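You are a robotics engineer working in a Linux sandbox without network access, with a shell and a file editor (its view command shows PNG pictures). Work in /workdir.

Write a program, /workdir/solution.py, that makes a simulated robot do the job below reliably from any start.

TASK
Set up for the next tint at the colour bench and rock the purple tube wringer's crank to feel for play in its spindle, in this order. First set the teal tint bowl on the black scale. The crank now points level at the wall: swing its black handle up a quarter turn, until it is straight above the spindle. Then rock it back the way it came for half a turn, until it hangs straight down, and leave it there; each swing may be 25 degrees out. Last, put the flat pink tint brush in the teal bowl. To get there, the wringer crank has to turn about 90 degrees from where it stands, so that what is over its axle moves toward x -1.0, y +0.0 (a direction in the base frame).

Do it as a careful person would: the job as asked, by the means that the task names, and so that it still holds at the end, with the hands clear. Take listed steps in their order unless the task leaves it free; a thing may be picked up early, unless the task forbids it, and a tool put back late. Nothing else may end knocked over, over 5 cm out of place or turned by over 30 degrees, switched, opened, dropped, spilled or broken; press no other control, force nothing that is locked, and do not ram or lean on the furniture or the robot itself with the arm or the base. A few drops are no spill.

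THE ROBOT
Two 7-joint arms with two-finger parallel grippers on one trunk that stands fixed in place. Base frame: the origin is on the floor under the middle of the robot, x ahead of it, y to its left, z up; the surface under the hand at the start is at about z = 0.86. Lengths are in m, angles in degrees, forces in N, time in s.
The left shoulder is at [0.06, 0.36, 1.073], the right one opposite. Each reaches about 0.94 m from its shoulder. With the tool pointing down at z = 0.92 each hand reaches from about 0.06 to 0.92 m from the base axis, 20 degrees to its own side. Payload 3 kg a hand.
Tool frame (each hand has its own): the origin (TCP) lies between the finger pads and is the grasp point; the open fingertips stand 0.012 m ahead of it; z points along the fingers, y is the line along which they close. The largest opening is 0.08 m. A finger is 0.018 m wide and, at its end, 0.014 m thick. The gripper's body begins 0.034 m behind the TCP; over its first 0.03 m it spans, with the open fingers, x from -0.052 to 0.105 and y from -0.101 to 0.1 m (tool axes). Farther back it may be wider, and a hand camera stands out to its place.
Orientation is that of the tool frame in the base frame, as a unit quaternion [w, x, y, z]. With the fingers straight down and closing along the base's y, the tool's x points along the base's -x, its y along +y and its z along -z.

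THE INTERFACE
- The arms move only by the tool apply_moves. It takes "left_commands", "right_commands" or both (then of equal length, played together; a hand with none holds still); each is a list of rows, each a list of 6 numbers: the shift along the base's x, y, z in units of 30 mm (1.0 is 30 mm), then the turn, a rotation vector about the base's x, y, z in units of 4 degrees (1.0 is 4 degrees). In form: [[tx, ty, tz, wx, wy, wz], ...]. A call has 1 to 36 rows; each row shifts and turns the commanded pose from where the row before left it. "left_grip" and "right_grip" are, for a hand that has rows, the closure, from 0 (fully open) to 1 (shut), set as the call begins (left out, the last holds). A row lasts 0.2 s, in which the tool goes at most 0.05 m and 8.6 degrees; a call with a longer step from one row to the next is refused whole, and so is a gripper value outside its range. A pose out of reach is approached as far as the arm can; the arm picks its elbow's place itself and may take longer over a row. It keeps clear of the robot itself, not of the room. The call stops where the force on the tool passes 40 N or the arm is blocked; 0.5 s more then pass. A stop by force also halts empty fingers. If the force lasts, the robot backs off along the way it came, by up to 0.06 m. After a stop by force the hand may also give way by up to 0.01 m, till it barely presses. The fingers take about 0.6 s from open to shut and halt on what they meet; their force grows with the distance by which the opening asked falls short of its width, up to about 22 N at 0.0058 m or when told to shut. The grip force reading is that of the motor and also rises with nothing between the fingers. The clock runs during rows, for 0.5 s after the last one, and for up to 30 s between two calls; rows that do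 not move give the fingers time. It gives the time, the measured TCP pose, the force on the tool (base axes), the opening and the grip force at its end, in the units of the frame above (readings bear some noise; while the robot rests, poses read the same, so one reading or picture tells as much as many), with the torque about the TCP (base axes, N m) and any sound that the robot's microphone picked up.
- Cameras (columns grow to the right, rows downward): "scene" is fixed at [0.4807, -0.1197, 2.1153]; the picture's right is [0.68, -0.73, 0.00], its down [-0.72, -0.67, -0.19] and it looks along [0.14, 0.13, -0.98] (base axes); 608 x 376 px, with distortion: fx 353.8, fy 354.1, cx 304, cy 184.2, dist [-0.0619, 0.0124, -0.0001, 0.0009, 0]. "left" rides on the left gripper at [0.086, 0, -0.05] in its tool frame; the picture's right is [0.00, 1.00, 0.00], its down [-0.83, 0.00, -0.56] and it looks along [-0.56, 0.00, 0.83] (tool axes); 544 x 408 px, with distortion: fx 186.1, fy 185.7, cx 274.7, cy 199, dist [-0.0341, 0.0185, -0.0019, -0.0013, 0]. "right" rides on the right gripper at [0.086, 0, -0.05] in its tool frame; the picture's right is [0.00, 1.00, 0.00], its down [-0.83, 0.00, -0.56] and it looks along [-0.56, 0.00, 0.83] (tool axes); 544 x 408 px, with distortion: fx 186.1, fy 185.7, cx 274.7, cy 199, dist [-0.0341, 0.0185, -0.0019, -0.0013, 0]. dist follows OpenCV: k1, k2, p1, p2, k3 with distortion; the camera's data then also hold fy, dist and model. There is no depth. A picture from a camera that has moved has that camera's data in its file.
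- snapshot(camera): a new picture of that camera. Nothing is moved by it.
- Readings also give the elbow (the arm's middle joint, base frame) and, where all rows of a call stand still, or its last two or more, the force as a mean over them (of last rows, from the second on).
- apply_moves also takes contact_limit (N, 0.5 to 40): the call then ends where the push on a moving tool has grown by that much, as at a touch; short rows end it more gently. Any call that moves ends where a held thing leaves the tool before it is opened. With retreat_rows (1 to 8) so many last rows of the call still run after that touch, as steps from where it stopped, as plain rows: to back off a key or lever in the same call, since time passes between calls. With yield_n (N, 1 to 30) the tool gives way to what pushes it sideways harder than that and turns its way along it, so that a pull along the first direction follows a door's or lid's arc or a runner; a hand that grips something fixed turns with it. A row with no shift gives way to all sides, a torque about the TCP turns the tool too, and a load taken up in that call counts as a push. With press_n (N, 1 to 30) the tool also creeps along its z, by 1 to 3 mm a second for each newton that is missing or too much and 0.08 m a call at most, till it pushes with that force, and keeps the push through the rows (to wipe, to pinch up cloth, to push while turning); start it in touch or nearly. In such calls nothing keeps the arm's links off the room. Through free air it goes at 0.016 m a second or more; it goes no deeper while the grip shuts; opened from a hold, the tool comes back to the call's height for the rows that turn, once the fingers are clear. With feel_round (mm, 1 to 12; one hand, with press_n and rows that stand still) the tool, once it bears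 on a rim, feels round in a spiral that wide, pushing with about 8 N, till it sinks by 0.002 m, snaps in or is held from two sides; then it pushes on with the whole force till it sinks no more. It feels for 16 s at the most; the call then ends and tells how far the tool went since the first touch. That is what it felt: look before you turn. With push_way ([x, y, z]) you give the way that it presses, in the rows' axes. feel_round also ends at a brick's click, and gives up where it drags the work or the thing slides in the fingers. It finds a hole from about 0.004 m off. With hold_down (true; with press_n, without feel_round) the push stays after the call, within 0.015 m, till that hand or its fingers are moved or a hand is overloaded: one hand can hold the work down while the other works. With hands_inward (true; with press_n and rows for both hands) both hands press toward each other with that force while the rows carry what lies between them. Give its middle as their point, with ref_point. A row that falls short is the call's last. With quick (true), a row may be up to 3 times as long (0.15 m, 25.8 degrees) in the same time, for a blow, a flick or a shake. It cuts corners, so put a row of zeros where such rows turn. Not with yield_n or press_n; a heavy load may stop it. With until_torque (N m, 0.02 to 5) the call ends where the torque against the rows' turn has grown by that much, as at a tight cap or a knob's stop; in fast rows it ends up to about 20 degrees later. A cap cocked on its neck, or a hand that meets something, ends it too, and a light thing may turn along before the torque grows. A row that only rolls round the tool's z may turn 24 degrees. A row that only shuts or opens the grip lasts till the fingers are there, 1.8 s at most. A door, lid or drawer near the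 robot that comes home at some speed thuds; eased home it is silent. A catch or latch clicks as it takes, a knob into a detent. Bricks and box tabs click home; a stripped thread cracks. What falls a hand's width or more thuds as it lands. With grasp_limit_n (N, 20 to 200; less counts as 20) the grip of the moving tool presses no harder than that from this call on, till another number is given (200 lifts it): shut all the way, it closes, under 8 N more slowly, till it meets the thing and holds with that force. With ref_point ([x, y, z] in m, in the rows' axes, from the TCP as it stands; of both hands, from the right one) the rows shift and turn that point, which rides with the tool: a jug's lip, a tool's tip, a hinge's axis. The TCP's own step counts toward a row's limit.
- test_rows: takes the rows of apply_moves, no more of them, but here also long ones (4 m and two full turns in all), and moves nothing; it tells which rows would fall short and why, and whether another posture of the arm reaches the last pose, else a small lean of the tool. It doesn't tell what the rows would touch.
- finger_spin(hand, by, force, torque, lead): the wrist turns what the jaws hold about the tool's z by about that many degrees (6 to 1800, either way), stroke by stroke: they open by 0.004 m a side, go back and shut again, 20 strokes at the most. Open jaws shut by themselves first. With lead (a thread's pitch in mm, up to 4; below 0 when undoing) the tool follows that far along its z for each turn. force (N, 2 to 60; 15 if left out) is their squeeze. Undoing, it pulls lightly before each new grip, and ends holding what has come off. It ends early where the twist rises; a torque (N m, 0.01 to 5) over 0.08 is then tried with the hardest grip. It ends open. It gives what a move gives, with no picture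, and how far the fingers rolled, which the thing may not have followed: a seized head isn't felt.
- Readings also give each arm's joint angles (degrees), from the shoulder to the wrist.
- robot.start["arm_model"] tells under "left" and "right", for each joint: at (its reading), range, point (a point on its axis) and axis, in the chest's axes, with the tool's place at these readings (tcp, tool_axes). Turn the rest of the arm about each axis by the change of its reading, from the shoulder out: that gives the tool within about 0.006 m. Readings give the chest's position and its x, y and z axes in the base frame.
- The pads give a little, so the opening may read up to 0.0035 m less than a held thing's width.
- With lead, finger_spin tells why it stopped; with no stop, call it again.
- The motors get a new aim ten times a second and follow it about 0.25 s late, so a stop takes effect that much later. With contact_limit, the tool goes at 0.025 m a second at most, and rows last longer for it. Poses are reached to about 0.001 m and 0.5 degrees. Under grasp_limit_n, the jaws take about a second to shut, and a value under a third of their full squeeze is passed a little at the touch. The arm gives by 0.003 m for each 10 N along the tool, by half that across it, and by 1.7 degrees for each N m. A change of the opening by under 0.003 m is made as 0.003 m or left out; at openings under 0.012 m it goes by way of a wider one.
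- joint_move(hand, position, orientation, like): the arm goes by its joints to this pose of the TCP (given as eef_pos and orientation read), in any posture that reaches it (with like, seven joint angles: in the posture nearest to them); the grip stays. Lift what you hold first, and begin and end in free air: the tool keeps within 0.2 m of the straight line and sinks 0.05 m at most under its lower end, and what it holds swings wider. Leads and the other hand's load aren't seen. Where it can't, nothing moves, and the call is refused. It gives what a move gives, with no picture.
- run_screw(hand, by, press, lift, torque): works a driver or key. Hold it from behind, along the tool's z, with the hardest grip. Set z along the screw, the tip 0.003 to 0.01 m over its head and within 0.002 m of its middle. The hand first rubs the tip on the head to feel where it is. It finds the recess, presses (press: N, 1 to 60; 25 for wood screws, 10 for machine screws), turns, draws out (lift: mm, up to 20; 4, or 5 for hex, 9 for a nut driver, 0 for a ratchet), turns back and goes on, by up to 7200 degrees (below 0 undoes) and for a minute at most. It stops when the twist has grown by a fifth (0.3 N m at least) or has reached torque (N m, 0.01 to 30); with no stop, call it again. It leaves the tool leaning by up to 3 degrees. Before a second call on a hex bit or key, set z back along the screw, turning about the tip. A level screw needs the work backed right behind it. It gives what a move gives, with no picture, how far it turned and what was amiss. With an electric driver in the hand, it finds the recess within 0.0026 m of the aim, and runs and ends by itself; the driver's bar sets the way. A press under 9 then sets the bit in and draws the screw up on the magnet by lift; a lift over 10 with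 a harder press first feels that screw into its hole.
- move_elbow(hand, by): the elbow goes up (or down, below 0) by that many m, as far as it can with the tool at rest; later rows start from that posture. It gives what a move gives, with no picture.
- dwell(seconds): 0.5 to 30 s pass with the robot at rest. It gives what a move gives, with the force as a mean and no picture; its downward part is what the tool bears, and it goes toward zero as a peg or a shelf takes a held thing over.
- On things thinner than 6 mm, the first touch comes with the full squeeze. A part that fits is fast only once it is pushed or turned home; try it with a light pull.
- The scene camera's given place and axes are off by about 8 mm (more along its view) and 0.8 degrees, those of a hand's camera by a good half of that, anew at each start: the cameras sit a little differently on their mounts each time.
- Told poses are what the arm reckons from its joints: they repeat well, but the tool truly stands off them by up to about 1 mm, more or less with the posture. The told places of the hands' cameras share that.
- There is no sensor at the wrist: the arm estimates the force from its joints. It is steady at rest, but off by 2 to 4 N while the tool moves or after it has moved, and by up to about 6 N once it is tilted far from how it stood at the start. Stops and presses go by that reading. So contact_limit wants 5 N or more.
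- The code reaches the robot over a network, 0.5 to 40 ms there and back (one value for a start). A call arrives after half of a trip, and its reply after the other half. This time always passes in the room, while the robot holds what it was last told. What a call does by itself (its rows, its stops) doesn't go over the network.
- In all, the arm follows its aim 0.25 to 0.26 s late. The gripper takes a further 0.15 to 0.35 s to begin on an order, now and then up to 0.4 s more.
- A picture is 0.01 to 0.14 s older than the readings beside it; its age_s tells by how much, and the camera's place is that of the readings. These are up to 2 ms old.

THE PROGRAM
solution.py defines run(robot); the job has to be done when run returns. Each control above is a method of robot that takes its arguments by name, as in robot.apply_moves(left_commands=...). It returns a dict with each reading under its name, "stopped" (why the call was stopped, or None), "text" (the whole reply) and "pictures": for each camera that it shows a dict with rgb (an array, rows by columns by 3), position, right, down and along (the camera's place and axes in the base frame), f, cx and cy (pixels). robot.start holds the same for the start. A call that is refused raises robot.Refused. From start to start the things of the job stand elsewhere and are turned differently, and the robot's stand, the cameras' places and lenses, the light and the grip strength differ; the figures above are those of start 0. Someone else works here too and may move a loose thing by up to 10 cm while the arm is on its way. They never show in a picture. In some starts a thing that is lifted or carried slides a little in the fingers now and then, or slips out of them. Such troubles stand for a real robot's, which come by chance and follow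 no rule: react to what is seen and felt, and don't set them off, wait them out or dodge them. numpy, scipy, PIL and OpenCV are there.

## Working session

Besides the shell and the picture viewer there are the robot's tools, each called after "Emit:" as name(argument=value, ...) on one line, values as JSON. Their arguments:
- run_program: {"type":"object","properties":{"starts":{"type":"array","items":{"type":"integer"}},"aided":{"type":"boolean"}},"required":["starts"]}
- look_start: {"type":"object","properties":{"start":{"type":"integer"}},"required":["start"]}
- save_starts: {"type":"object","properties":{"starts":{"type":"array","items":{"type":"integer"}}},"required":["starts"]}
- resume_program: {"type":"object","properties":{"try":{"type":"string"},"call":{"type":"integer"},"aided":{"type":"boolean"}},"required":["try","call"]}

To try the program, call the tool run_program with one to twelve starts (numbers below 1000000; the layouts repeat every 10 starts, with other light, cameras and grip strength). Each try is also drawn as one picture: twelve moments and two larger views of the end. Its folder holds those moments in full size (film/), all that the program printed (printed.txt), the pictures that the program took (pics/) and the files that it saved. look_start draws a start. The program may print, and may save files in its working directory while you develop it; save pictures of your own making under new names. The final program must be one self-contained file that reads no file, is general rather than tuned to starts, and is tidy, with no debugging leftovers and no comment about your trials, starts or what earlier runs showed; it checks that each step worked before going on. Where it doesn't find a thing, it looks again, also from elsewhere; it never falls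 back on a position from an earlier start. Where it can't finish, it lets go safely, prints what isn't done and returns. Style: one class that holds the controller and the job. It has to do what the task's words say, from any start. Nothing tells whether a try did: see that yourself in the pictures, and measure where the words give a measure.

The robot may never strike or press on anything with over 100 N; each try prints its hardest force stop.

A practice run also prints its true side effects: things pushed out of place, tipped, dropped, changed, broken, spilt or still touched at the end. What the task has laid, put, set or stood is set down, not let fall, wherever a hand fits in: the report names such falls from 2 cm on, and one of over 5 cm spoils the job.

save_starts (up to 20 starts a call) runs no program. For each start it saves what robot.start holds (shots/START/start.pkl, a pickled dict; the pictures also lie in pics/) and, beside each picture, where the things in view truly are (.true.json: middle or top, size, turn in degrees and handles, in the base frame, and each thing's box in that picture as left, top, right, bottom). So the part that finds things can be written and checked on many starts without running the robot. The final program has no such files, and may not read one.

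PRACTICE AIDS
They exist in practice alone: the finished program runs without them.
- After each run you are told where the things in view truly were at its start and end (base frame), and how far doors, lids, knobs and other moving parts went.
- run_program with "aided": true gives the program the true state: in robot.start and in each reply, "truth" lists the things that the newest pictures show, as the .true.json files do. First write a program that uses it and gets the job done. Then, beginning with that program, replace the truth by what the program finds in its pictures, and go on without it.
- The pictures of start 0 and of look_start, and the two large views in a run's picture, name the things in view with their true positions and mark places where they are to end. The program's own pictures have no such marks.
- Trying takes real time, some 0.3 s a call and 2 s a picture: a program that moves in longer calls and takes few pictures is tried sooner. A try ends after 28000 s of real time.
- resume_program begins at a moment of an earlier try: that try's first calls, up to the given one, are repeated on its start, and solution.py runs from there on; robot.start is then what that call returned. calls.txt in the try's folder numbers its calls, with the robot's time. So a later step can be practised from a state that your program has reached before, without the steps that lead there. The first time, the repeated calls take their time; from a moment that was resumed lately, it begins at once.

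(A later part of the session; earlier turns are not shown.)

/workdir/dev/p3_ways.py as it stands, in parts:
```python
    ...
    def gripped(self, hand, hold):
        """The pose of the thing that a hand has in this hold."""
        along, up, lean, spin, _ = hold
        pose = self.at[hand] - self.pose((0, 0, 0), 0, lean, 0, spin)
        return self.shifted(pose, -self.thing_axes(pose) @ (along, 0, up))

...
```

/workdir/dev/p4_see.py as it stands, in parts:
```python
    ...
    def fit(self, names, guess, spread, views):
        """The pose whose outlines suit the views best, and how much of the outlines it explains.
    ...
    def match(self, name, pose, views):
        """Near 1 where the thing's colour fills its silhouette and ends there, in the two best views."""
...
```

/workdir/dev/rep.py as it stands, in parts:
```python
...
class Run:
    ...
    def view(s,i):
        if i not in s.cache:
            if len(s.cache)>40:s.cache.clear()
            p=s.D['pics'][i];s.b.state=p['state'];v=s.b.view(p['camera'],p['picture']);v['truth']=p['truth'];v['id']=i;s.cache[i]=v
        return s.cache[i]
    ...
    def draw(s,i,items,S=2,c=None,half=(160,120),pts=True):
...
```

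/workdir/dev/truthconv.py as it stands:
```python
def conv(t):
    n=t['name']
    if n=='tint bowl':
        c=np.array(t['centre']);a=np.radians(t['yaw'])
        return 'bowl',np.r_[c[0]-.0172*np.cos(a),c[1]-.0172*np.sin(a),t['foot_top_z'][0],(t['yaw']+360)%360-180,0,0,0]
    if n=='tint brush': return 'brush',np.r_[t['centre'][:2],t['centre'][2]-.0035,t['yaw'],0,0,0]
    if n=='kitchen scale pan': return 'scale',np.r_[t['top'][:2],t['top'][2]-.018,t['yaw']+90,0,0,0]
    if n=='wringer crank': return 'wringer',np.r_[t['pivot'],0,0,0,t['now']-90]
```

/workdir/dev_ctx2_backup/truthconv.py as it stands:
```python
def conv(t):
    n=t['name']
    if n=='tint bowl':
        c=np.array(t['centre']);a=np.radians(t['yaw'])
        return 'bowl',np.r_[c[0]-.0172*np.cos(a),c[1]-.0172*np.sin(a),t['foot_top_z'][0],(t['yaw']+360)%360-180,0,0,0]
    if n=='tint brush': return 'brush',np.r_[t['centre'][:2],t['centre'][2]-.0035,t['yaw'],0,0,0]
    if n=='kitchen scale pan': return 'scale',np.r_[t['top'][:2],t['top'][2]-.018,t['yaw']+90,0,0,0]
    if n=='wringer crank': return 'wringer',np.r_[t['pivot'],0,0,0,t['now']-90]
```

Emit:
run_program(starts=[10,13,16], aided=true)

```text
start 10: the program ran to its end; ended at 201 s after 127 calls; force stops 0; side effects: none; picture: runs/010_start10/film.png
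truly, at the start (base frame, m): tint bowl middle [0.495, -0.262, 0.888], turned -37.0 degrees; kitchen scale pan top [0.778, 0.115, 0.878], turned -90.0 degrees; wringer crank middle [0.838, 0.1, 1.108], turned to 90.0 degrees (shut 0.0, open 360.0); tint brush middle [0.529, 0.052, 0.863], turned -8.0 degrees
truly, at the end (base frame, m): tint bowl middle [0.763, 0.118, 0.906], turned -149.0 degrees; kitchen scale pan top [0.778, 0.115, 0.878], turned -90.0 degrees; wringer crank middle [0.806, 0.1, 1.07], turned to 11.1 degrees (shut 0.0, open 360.0); tint brush middle [0.725, 0.109, 0.935], turned 19.0 degrees; sponge middle [0.46, 0.6, 0.876]; colour cream tube middle [0.546, 0.45, 0.869], turned -90.0 degrees; colour cream tube middle [0.546, 0.395, 0.869], turned -90.0 degrees; colour cream tube middle [0.546, 0.34, 0.869], turned -90.0 degrees; tint bowl middle [0.582, 0.58, 0.888], turned 180.0 degrees; tube cap middle [0.61, 0.45, 0.874], turned -90.0 degrees; tube cap middle [0.61, 0.395, 0.874], turned -90.0 degrees; tube cap middle [0.61, 0.34, 0.874], turned -90.0 degrees
truly, parts that move: wringer crank turns from 0 (shut) to 360 (open) degrees: 90 at the start, 11.1 to 175.1 on the way, 11.1 at the end; kitchen scale tare button slides from 0 (shut) to 2 (open) mm: -0 at the start, -0 to -0 on the way, -0 at the end; 30 vol developer pump slides from 0 (shut) to 13 (open) mm: -0 at the start, -0 to -0 on the way, -0 at the end; 20 vol developer pump slides from 0 (shut) to 13 (open) mm: -0 at the start, -0 to -0 on the way, -0 at the end; far left top colour drawer slides from 0 (shut) to 352 (open) mm: 0.3 at the start, 0.3 to 0.3 on the way, 0.3 at the end; mixer switch turns from -12 (shut) to 12 (open) degrees: -12 at the start, -12 to -12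 on the way, -12 at the end
Done: set the teal bowl on the scale
Done: rock the wringer's crank
The brush has slid in the fingers
Done: put the pink brush in the bowl

start 13: the program ran to its end; ended at 197 s after 129 calls; force stops 0; side effects: tint brush was let fall 4 cm into its place; picture: runs/010_start13/film.png
truly, at the start (base frame, m): tint bowl middle [0.42, -0.123, 0.888], turned -175.0 degrees; kitchen scale pan top [0.678, 0.216, 0.878], turned -90.0 degrees; wringer crank middle [0.738, 0.1, 1.108], turned to 90.0 degrees (shut 0.0, open 360.0); tint brush middle [0.378, 0.123, 0.863], turned -3.0 degrees; 30 vol developer pump middle [0.804, -0.19, 1.105], slid to -0.0 (shut 0.0, open 0.013); 20 vol developer pump middle [0.804, -0.06, 1.105], slid to -0.0 (shut 0.0, open 0.013); colour cream tube middle [0.68, 0.16, 1.08], turned -90.0 degrees
truly, at the end (base frame, m): tint bowl middle [0.743, 0.197, 0.906], turned -177.0 degrees; kitchen scale pan top [0.678, 0.216, 0.878], turned -90.0 degrees; wringer crank middle [0.707, 0.1, 1.07], turned to 11.7 degrees (shut 0.0, open 360.0); tint brush middle [0.608, 0.196, 0.881], turned 0.0 degrees; colour cream tube middle [0.446, 0.45, 0.869], turned -90.0 degrees; colour cream tube middle [0.446, 0.395, 0.869], turned -90.0 degrees; tube cap middle [0.51, 0.45, 0.874], turned -90.0 degrees; sponge middle [0.36, 0.6, 0.876]; tint bowl middle [0.482, 0.58, 0.888], turned 180.0 degrees; tube cap middle [0.51, 0.395, 0.874], turned -90.0 degrees; colour cream tube middle [0.446, 0.34, 0.869], turned -90.0 degrees; tube cap middle [0.51, 0.34, 0.874], turned -90.0 degrees; tint brush middle [0.415, 0.256, 0.863], turned 0.0 degrees
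truly, parts that move: wringer crank turns from 0 (shut) to 360 (open) degrees: 90 at the start, 11.5 to 167.6 on the way, 11.7 at the end; 30 vol developer pump slides from 0 (shut) to 13 (open) mm: -0 at the start, -0 to -0 on the way, -0 at the end; 20 vol developer pump slides from 0 (shut) to 13 (open) mm: -0 at the start, -0 to -0 on the way, -0 at the end; kitchen scale tare button slides from 0 (shut) to 2 (open) mm: -0 at the start, -0 to -0 on the way, -0 at the end; far left top colour drawer slides from 0 (shut) to 352 (open) mm: 0.3 at the start, 0.3 to 0.3 on the way, 0.3 at the end; mixer whisk turns from 0 (shut) to 360 (open) degrees: 0 at the start, 0 to 0 on the way, 0 at the end; mixer switch turns from -12 (shut) to 12 (open) degrees: -12 at the start, -12 to -12 on the way, -12 at the end
The bowl has slid in the fingers
Done: set the teal bowl on the scale
Done: rock the wringer's crank
The right hand stopped short: stopped in row 5 (right hand): the force on the tool changed by as much as was asked; the commanded pose now lies on the row's line, as far along as the tool got
Stopped, as the bowl could not be brought to its place. Not done: put the pink brush in the bowl

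start 16: the program ran to its end; ended at 199 s after 133 calls; force stops 0; side effects: none; picture: runs/010_start16/film.png
truly, at the start (base frame, m): tint bowl middle [0.584, -0.156, 0.888], turned -154.0 degrees; kitchen scale pan top [0.728, 0.224, 0.878], turned -90.0 degrees; wringer crank middle [0.788, 0.1, 1.108], turned to 90.0 degrees (shut 0.0, open 360.0); tint brush middle [0.465, 0.194, 0.863], turned 0.0 degrees
truly, at the end (base frame, m): tint bowl middle [0.714, 0.2, 0.906], turned 180.0 degrees; kitchen scale pan top [0.728, 0.224, 0.878], turned -90.0 degrees; wringer crank middle [0.755, 0.1, 1.07], turned to 8.5 degrees (shut 0.0, open 360.0); tint brush middle [0.677, 0.199, 0.935], turned 0.0 degrees; colour cream tube middle [0.496, 0.45, 0.869], turned -90.0 degrees; sponge middle [0.41, 0.6, 0.876]; colour cream tube middle [0.496, 0.395, 0.869], turned -90.0 degrees; colour cream tube middle [0.496, 0.34, 0.869], turned -90.0 degrees; tube cap middle [0.56, 0.45, 0.874], turned -90.0 degrees; tint bowl middle [0.532, 0.58, 0.888], turned 180.0 degrees; tube cap middle [0.56, 0.395, 0.874], turned -90.0 degrees; tube cap middle [0.56, 0.34, 0.874], turned -90.0 degrees; tint brush middle [0.465, 0.264, 0.863], turned 0.0 degrees
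truly, parts that move: wringer crank turns from 0 (shut) to 360 (open) degrees: 90 at the start, 8.5 to 181.3 on the way, 8.5 at the end; 20 vol developer pump slides from 0 (shut) to 13 (open) mm: -0 at the start, -0 to -0 on the way, -0 at the end; 30 vol developer pump slides from 0 (shut) to 13 (open) mm: -0 at the start, -0 to -0 on the way, -0 at the end; kitchen scale tare button slides from 0 (shut) to 2 (open) mm: -0 at the start, -0 to -0 on the way, -0 at the end; far left top colour drawer slides from 0 (shut) to 352 (open) mm: 0.3 at the start, 0.3 to 0.3 on the way, 0.3 at the end; mixer whisk turns from 0 (shut) to 360 (open) degrees: 0 at the start, 0 to 0 on the way, 0 at the end; mixer switch turns from -12 (shut) to 12 (open) degrees: -12 at the start, -12 to -12 on the way, -12 at the end
The bowl lies elsewhere now
Done: set the teal bowl on the scale
Done: rock the wringer's crank
The brush has slid in the fingers
Done: put the pink brush in the bowl
```

```bash
cd /workdir; awk '$1>60' runs/010_start13/log.txt | cut -c1-200 | grep -v "locate scale\|width 0.08" | head -80
```

```text
  60.5    move r [438, -245, 944, 104, 18, 0, 0] e [-0.1 -0.1 -0.5] F [-1.4, 0.3, 0.0] w 0.0293 q [64, -22, -56, 156, 0, 39, -93] 
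  60.5 plan 0.51 min 0.51 ('right', [-0.085, 0.052, 18.0, 0.0, 0.0], 'hd', 104, 0)
  66.3    move r [409, 196, 944, 0, 18, 0, 0] e [-0.2  0.1  0.1] F [-0.8, -0.2, -0.6] w 0.0293 q [74, 24, -14, 110, -16, 40, 72] 
  66.3 hold bowl 20 [-80.   51.7  20.5   0.    0. ] SLID err [-6.4  0.7  5.9 -0.1 -2.5  0.   0. ] tilt 3 now None
  70.9    move r [599, 196, 936, 0, 21, 0, 0] e [-0.5  0.   0.1] F [-1.9, -0.4, -0.4] w 0.0293 q [58, 43, -12, 81, -10, 44, 56] 
  70.9 hold bowl 23 [-80.   51.7  20.5   0.    0. ]  err [-5.   1.5  2.  -0.1  0.   0.   0. ] tilt 1 now None
  72.5    move r [599, 196, 929, 0, 21, 0, 0] e [-0.3  0.3  1.1] F [-0.4, 0.2, 2.9] w 0.0293 q [58, 43, -13, 81, -10, 43, 57] 
  73.6    width 0.062 0.0623 0.0 [-0.8, 0.4, -0.1]
  75.1    move r [585, 196, 966, 0, 21, 0, 0] e [ 0.7 -0.3 -0. ] F [-1.6, 0.4, -0.1] w 0.0623 q [59, 39, -12, 83, -11, 46, 56] 
  80.6    move r [380, -460, 1240, 40, 20, 0, 0] e [-1.5 -0.3  0.2] F [-0.8, 0.8, 0.2] w 0.0623 q [40, -68, -37, 137, -27, 85, -24] 
  81.7 locate bowl ['l24', 'r25', 's26'] True 0.98 err [-5.   1.8 -1.   0.9  0.   0.   0. ] tilt 0 now None
  81.7 plan 2.5 min 2.5 ('right', [75.0, 0.15, 15.0, 90.0], 'hd', 0, 0)
  84.2    width 0.046 0.046 0.0 [-0.4, 1.0, 0.5]
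  90.5    move r [605, 48, 1146, 0, 75, 15, 90] e [-0.9 -0.4  0.1] F [-1.2, -1.6, 3.0] w 0.046 q [40, 5, -3, 115, -124, 26, 46] 
  90.5 crank [27] True [0.97, 0.91] -1 err [-0.  -0.1 -2.2  1.6  0.   0.  -1.1] tilt None now 90.0
  92.5    move r [693, 72, 1120, 2, 75, 15, 90] e [ 0.4 -0.6 -0.3] F [-1.8, -2.2, 1.6] w 0.046 q [36, 22, -3, 96, -128, 20, 48] 
  92.5 crank [27, 28] True [0.97, 0.86] 0 err [ 0.1  0.4 -2.6  1.5  0.   0.  -0.1] tilt None now 90.0
  96.1    move r [748, 90, 1105, 1, 75, 15, 90] e [-1.3  1.   0. ] F [-5.8, -3.6, 0.9] w 0.046 q [34, 33, -3, 82, -124, 16, 44] 
  97.5    width 0 0.0175 45.1 [-5.3, -4.7, 0.7]
 103.0    move r [699, 88, 1153, 1, 89, 15, 90] e [4.1 2.1 1.6] F [8.9, 4.2, -0.6] w 0.0175 q [38, 22, -1, 95, -140, 33, 56] 
 113.6    move r [703, 88, 1057, 1, 62, 15, 90] e [4.8 1.4 4.2] F [9.9, 4.9, 4.2] w 0.0175 q [33, 30, -2, 91, -102, 12, 28] 
 115.6    width 0.046 0.0464 0.0 [0.0, -0.5, 0.7]
 117.1    move r [657, 72, 1084, 1, 63, 15, 90] e [-4.8 -0.6 -4.7] F [-2.4, -1.2, 1.2] w 0.0464 q [35, 19, -1, 103, -112, 14, 37] 
 117.1 crank [29] True [0.91, 0.95] -77 err [ 3.1  3.9 -3.9 -2.   0.   0.   1.3] tilt None now 11.7
 119.0    move r [581, 57, 1122, -2, 63, 15, 90] e [ 0.6 -0.5 -0.2] F [-2.1, -1.5, 1.7] w 0.0464 q [38, 5, 0, 117, -102, 22, 31] 
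 119.0 crank [29, 30] True [0.94, 0.98] -76 err [ 0.6  0.8 -2.9 -3.7  0.   0.   2.5] tilt None now 11.7
 120.8    move r [556, 58, 1152, -2, 63, 15, 90] e [-0.4  0.3  0.2] F [-1.1, -1.3, 0.7] w 0.0464 q [39, 0, 1, 121, -96, 23, 26] 
 125.5    move r [380, -460, 1240, 40, 20, 0, 0] e [-0.5 -0.5 -0.1] F [-2.5, 0.5, 1.1] w 0.0464 q [34, -64, -35, 137, -22, 83, -29] 
 126.8 locate bowl ['l31', 'r32', 's33'] True 0.98 err [-5.   1.8 -1.   0.9  0.   0.   0. ] tilt 0 now None
 126.8 locate brush ['l31', 'r32', 's33'] True 1.0 err [-0.6 -0.6  0.5 -0.   0.   0.   0. ] tilt 0 now None
 126.8 plan 8.62 min 8.62 ('right', [0.005, 0.015, -15.0, 0.0, 0.0], 'hd', -3, 0)
 131.1    width 0.036 0.0357 0.0 [-2.4, 0.4, 1.0]
 135.6    move r [382, 122, 995, -3, -15, 0, 0] e [-0.3  0.3 -0. ] F [-0.1, -0.2, 0.2] w 0.0357 q [48, 14, 5, 110, 12, 65, 50] 
 135.6 locate brush ['r34'] True 0.98 err [-5.1  0.2 10.3 -0.  -0.   0.   0. ] tilt 0 now None
 137.4    move r [378, 123, 935, -3, -15, 0, 0] e [ 0.4 -0.5  0.3] F [-0.8, -1.6, -1.1] w 0.0357 q [51, 19, 2, 113, 14, 57, 48] 
 137.4 approach brush 35 True err [ 0.2  0.   0.5 -0.1  0.   0.   0. ] tilt 0 now None
 140.9    move r [383, 123, 875, -3, -15, 0, 0] e [-0.8  0.4 -0.1] F [-1.3, -1.4, 2.0] w 0.0357 q [51, 25, 3, 113, 14, 51, 46] 
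 142.0    width 0 0.0106 44.7 [-1.1, -1.4, 2.7]
 143.7    move r [383, 123, 907, -3, -15, 0, 0] e [ 0.5 -0.   0.3] F [-1.5, -0.9, 0.2] w 0.0106 q [50, 22, 3, 113, 14, 54, 47] 
 143.7 plan 8.02 min 8.02 ('right', [0.005, 0.015, -15.0, 0.0, 0.0], 'hd', -3, 0)
 145.7    move r [424, 74, 907, 0, -15, 0, 0] e [-0.4 -0.7 -0.1] F [-1.3, -0.7, -0.6] w 0.0106 q [46, 21, 1, 115, 13, 56, 40] 
 145.7 hold brush 36 [  5.   15.1 -15.    0.    0. ]  err [ 0.   1.  -0.5  0.9  0.   0.   0. ] tilt 0 now None
 145.7 locate bowl ['l37', 's38', 'r36'] True 0.95 err [-1.   2.3  0.   3.7  0.   0.   0. ] tilt 0 now None
 147.7    move r [424, 74, 881, 0, -15, 0, 0] e [ 0.1  0.5 -0.2] F [0.1, -1.0, 0.4] w 0.0106 q [46, 23, 2, 115, 13, 53, 38] 
 147.7 hold brush 39 [  5.   15.1 -15.    0.    0. ]  err [-1.  -0.   0.5 -0.1  0.   0.   0. ] tilt 1 now None
 149.2    move r [424, 74, 875, 0, -15, 0, 0] e [ 0.3 -0.1  1.1] F [-1.1, -1.2, 0.8] w 0.0106 q [46, 24, 2, 116, 13, 52, 38] STOP stopped in row 5 (right hand): the force on the tool changed by as muc
 150.3    width 0.036 0.0357 0.1 [-1.4, -1.3, 0.9]
 151.9    move r [435, 74, 914, 0, -15, 0, 0] e [ 0.5 -0.3  0.5] F [-0.5, -1.2, 0.3] w 0.0357 q [45, 21, 1, 113, 12, 57, 39] 
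 156.8    move r [380, -460, 1240, 40, 20, 0, 0] e [ 0.1  0.2 -0.4] F [-2.1, -0.1, 0.8] w 0.0357 q [30, -62, -34, 138, -19, 81, -33] 
 158.1 locate bowl ['l40', 'r41', 's42'] True 0.99 err [-1.   2.3  0.   3.7  0.   0.   0. ] tilt 0 now None
 158.1 locate brush ['l40', 'r41', 's42'] True 1.0 err [-1.  -0.  -0.5 -0.1  0.   0.   0. ] tilt 0 now None
 158.1 plan 0.95 min 0.95 ('right', [-0.07, 0.015, 18.0, 0.0, 0.0], 'hd', 0, 0)
 162.5    width 0.036 0.0365 0.1 [-1.9, 0.0, 0.9]
 166.8    move r [349, 74, 994, 0, 18, 0, 0] e [ 0.2 -0.3  0.9] F [-0.7, -1.5, 0.3] w 0.0365 q [25, -3, 34, 136, -22, 39, 76] 
 166.8 locate brush ['r43'] True 1.0 err [-1.  -0.  -0.5 -0.1  0.   0.   0. ] tilt 0 now None
 168.6    move r [349, 74, 924, 0, 18, 0, 0] e [-0.2  0.2  0.1] F [-0.3, -0.8, 0.6] w 0.0365 q [26, 7, 32, 137, -37, 32, 88] 
 168.6 approach brush 44 True err [-0.9 -0.9  0.5 -0.6  0.   0.   0. ] tilt 0 now None
 171.6    move r [349, 74, 875, -1, 18, 0, 0] e [ 0.2 -0.   0.2] F [-2.6, -1.0, 1.8] w 0.0365 q [28, 15, 28, 136, -49, 29, 98] 
 172.9    width 0 0.0106 44.8 [-1.7, -1.4, 2.5]
 174.6    move r [349, 74, 907, -1, 18, 0, 0] e [-0.  -0.3 -0.3] F [-1.1, -1.1, 0.1] w 0.0106 q [26, 10, 31, 137, -41, 31, 92] 
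 174.6 plan 0.43 min 0.43 ('right', [-0.07, 0.015, 18.0, 0.0, 0.0], 'hd', 0, 0)
 179.4    move r [417, 196, 965, 0, 18, 0, 0] e [ 0.6  0.4 -0.1] F [-1.1, -0.6, -0.2] w 0.0106 q [32, 26, 31, 106, -39, 49, 85] 
 179.4 hold brush 45 [-70.   15.4  18.    0.    0. ]  err [ 0.2  0.2 12.  -0.1  0.   0.   0. ] tilt 9 now None
 179.4 locate bowl ['l46', 's47', 'r45'] True 0.95 err [-3.   2.3  0.   3.7  0.   0.   0. ] tilt 1 now None
 183.7    move r [560, 196, 983, 0, -5, 0, 0] e [0.2 0.2 0.5] F [-0.9, -1.2, 0.2] w 0.0106 q [27, 50, 34, 63, -22, 77, 57] 
 183.7 hold brush 48 [-70.   15.4  18.    0.    0. ]  err [  3.1   0.    9.6  -0.1 -23.    0.    0. ] tilt 31 now None
 185.4    move r [565, 196, 973, 0, -5, 0, 0] e [-0.8 -0.5  0.1] F [-1.9, -0.4, 1.8] w 0.0106 q [27, 51, 34, 62, -23, 77, 57] 
 186.6    width 0.036 0.0357 0.1 [-2.1, -0.9, 1.1]
 188.1    move r [540, 196, 1003, 0, -5, 0, 0] e [ 0.7  0.4 -0.3] F [-0.5, 0.3, -0.7] w 0.0357 q [26, 46, 35, 67, -21, 77, 58] 
 193.6    move r [380, -460, 1240, 40, 20, 0, 0] e [ 0.1 -0.1  0.2] F [-1.3, -0.7, -0.4] w 0.0357 q [3, -50, -20, 138, 1, 78, -52] 
 194.9 locate bowl ['l49', 'r50', 's51'] True 1.0 err [-0.3  0.7 -1.2 -0.3  1.1  1.4  0. ] tilt 0 now None
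 194.9 locate brush ['l49', 'r50', 's51'] True 0.97 err [-3.9 -2.   0.5 -0.   0.   0.   0. ] tilt 0 now None
 194.9 locate bowl ['l52', 'r53', 's54'] True 1.0 err [-0.3  0.7 -1.2 -0.3  1.1  1.4  0. ] tilt 0 now None
 194.9 plan None min 308.99 None
```

View /workdir/runs/010_start13/film.png

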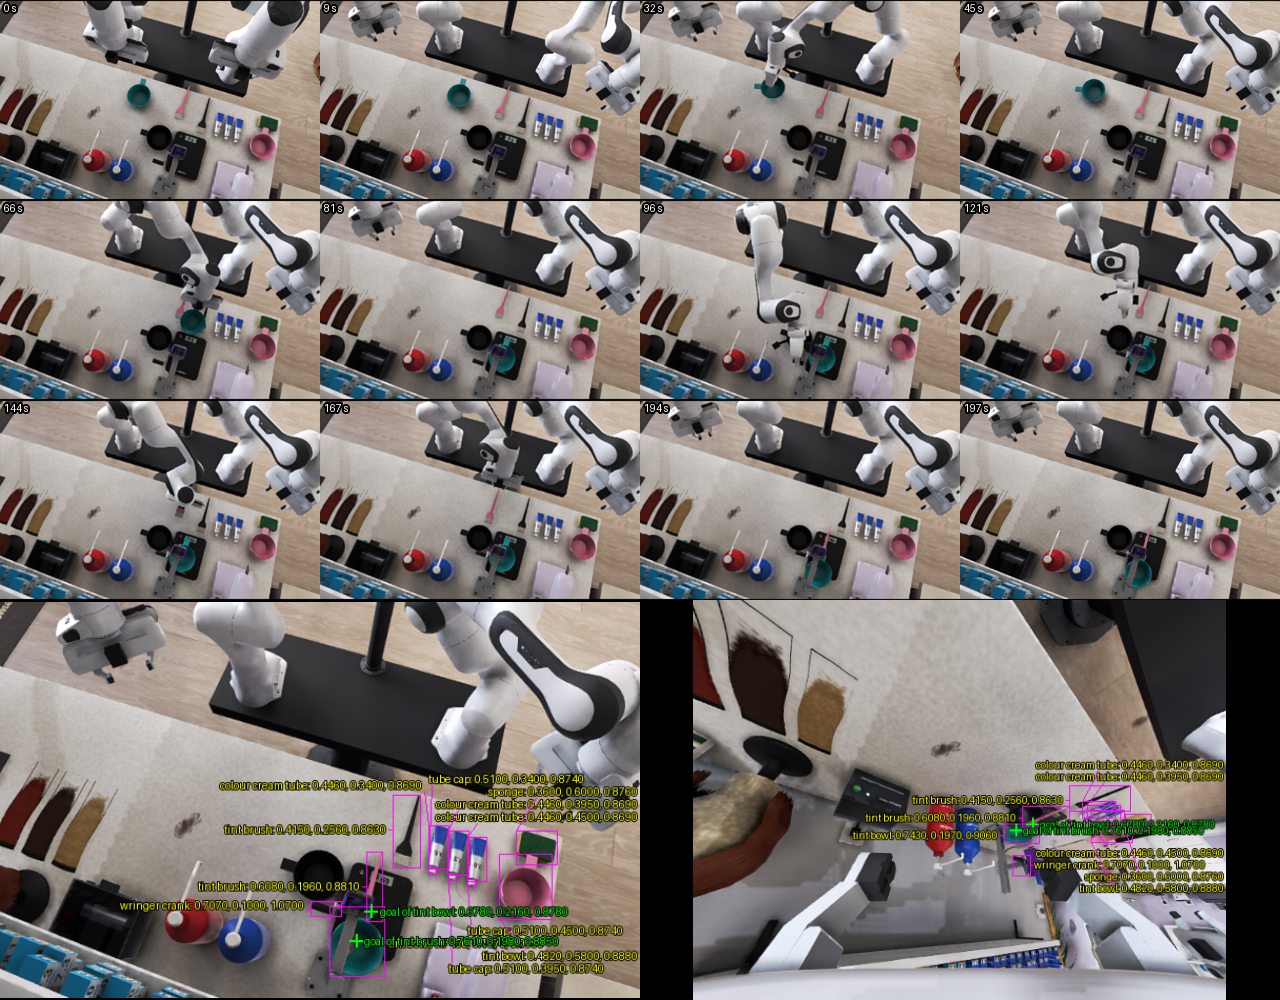

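```bash
cd /workdir; cat > dev/t_hold.py <<'EOF'
exec(open('/workdir/dev/rep.py').read())
r=Run('010_start13');b=r.b;ims=[]
for e in r.D['log']:
    if e['kind']=='hold' and e['views'][0] in(45,48):
        b.at=e['at'];x=b.gripped(e['hand'],e['hold']);i=e['views'][0]
        for ids in([i],[i,46],[46],[i,46,47])[:4 if i==45 else 1]:
            V=[r.view(k) for k in ids];p,_=b.fit(['brush'],x,(0.005, 0.005, 0.004, 2, 8, 0, 0),V);print(ids,(p-x)*[1e3,1e3,1e3,1,1,1,1],b.match('brush',p,V),b.match('brush',x,V))
            ims.append(r.draw(ids[-1],[('brush',x),('brush',p,(255,0,0))],S=2 if ids[-1]==i else 4,half=(160,120) if ids[-1]==i else (80,60)))
cv2.imwrite('/workdir/pics/t.png',np.vstack([np.hstack([ims[0],ims[1]]),np.hstack([ims[3],ims[4]])]))
EOF
python3 dev/t_hold.py
```

```text
[45] [ 1.7 -1.9  2.1 -1.1  0.2  0.   0. ] 0.309640522875817 0.2909090909090909
[45, 46] [-4.4  5.  -6.   2.9 -5.8  0.   0. ] 0.6518111251696059 0.3045323577388795
[46] [-4.8  5.3 -5.2  0.5 -9.8  0.   0. ] 0.7877094972067039 0.3181556245686681
[45, 46, 47] [ -0.4  -0.8 -12.2  -0.6  -8.    0.    0. ] 0.899330607663941 0.6113071116473914
[48] [-0.8 -3.   1.6 -1.8 -1.5  0.   0. ] 0.2573467674223342 0.22753414809489575
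```

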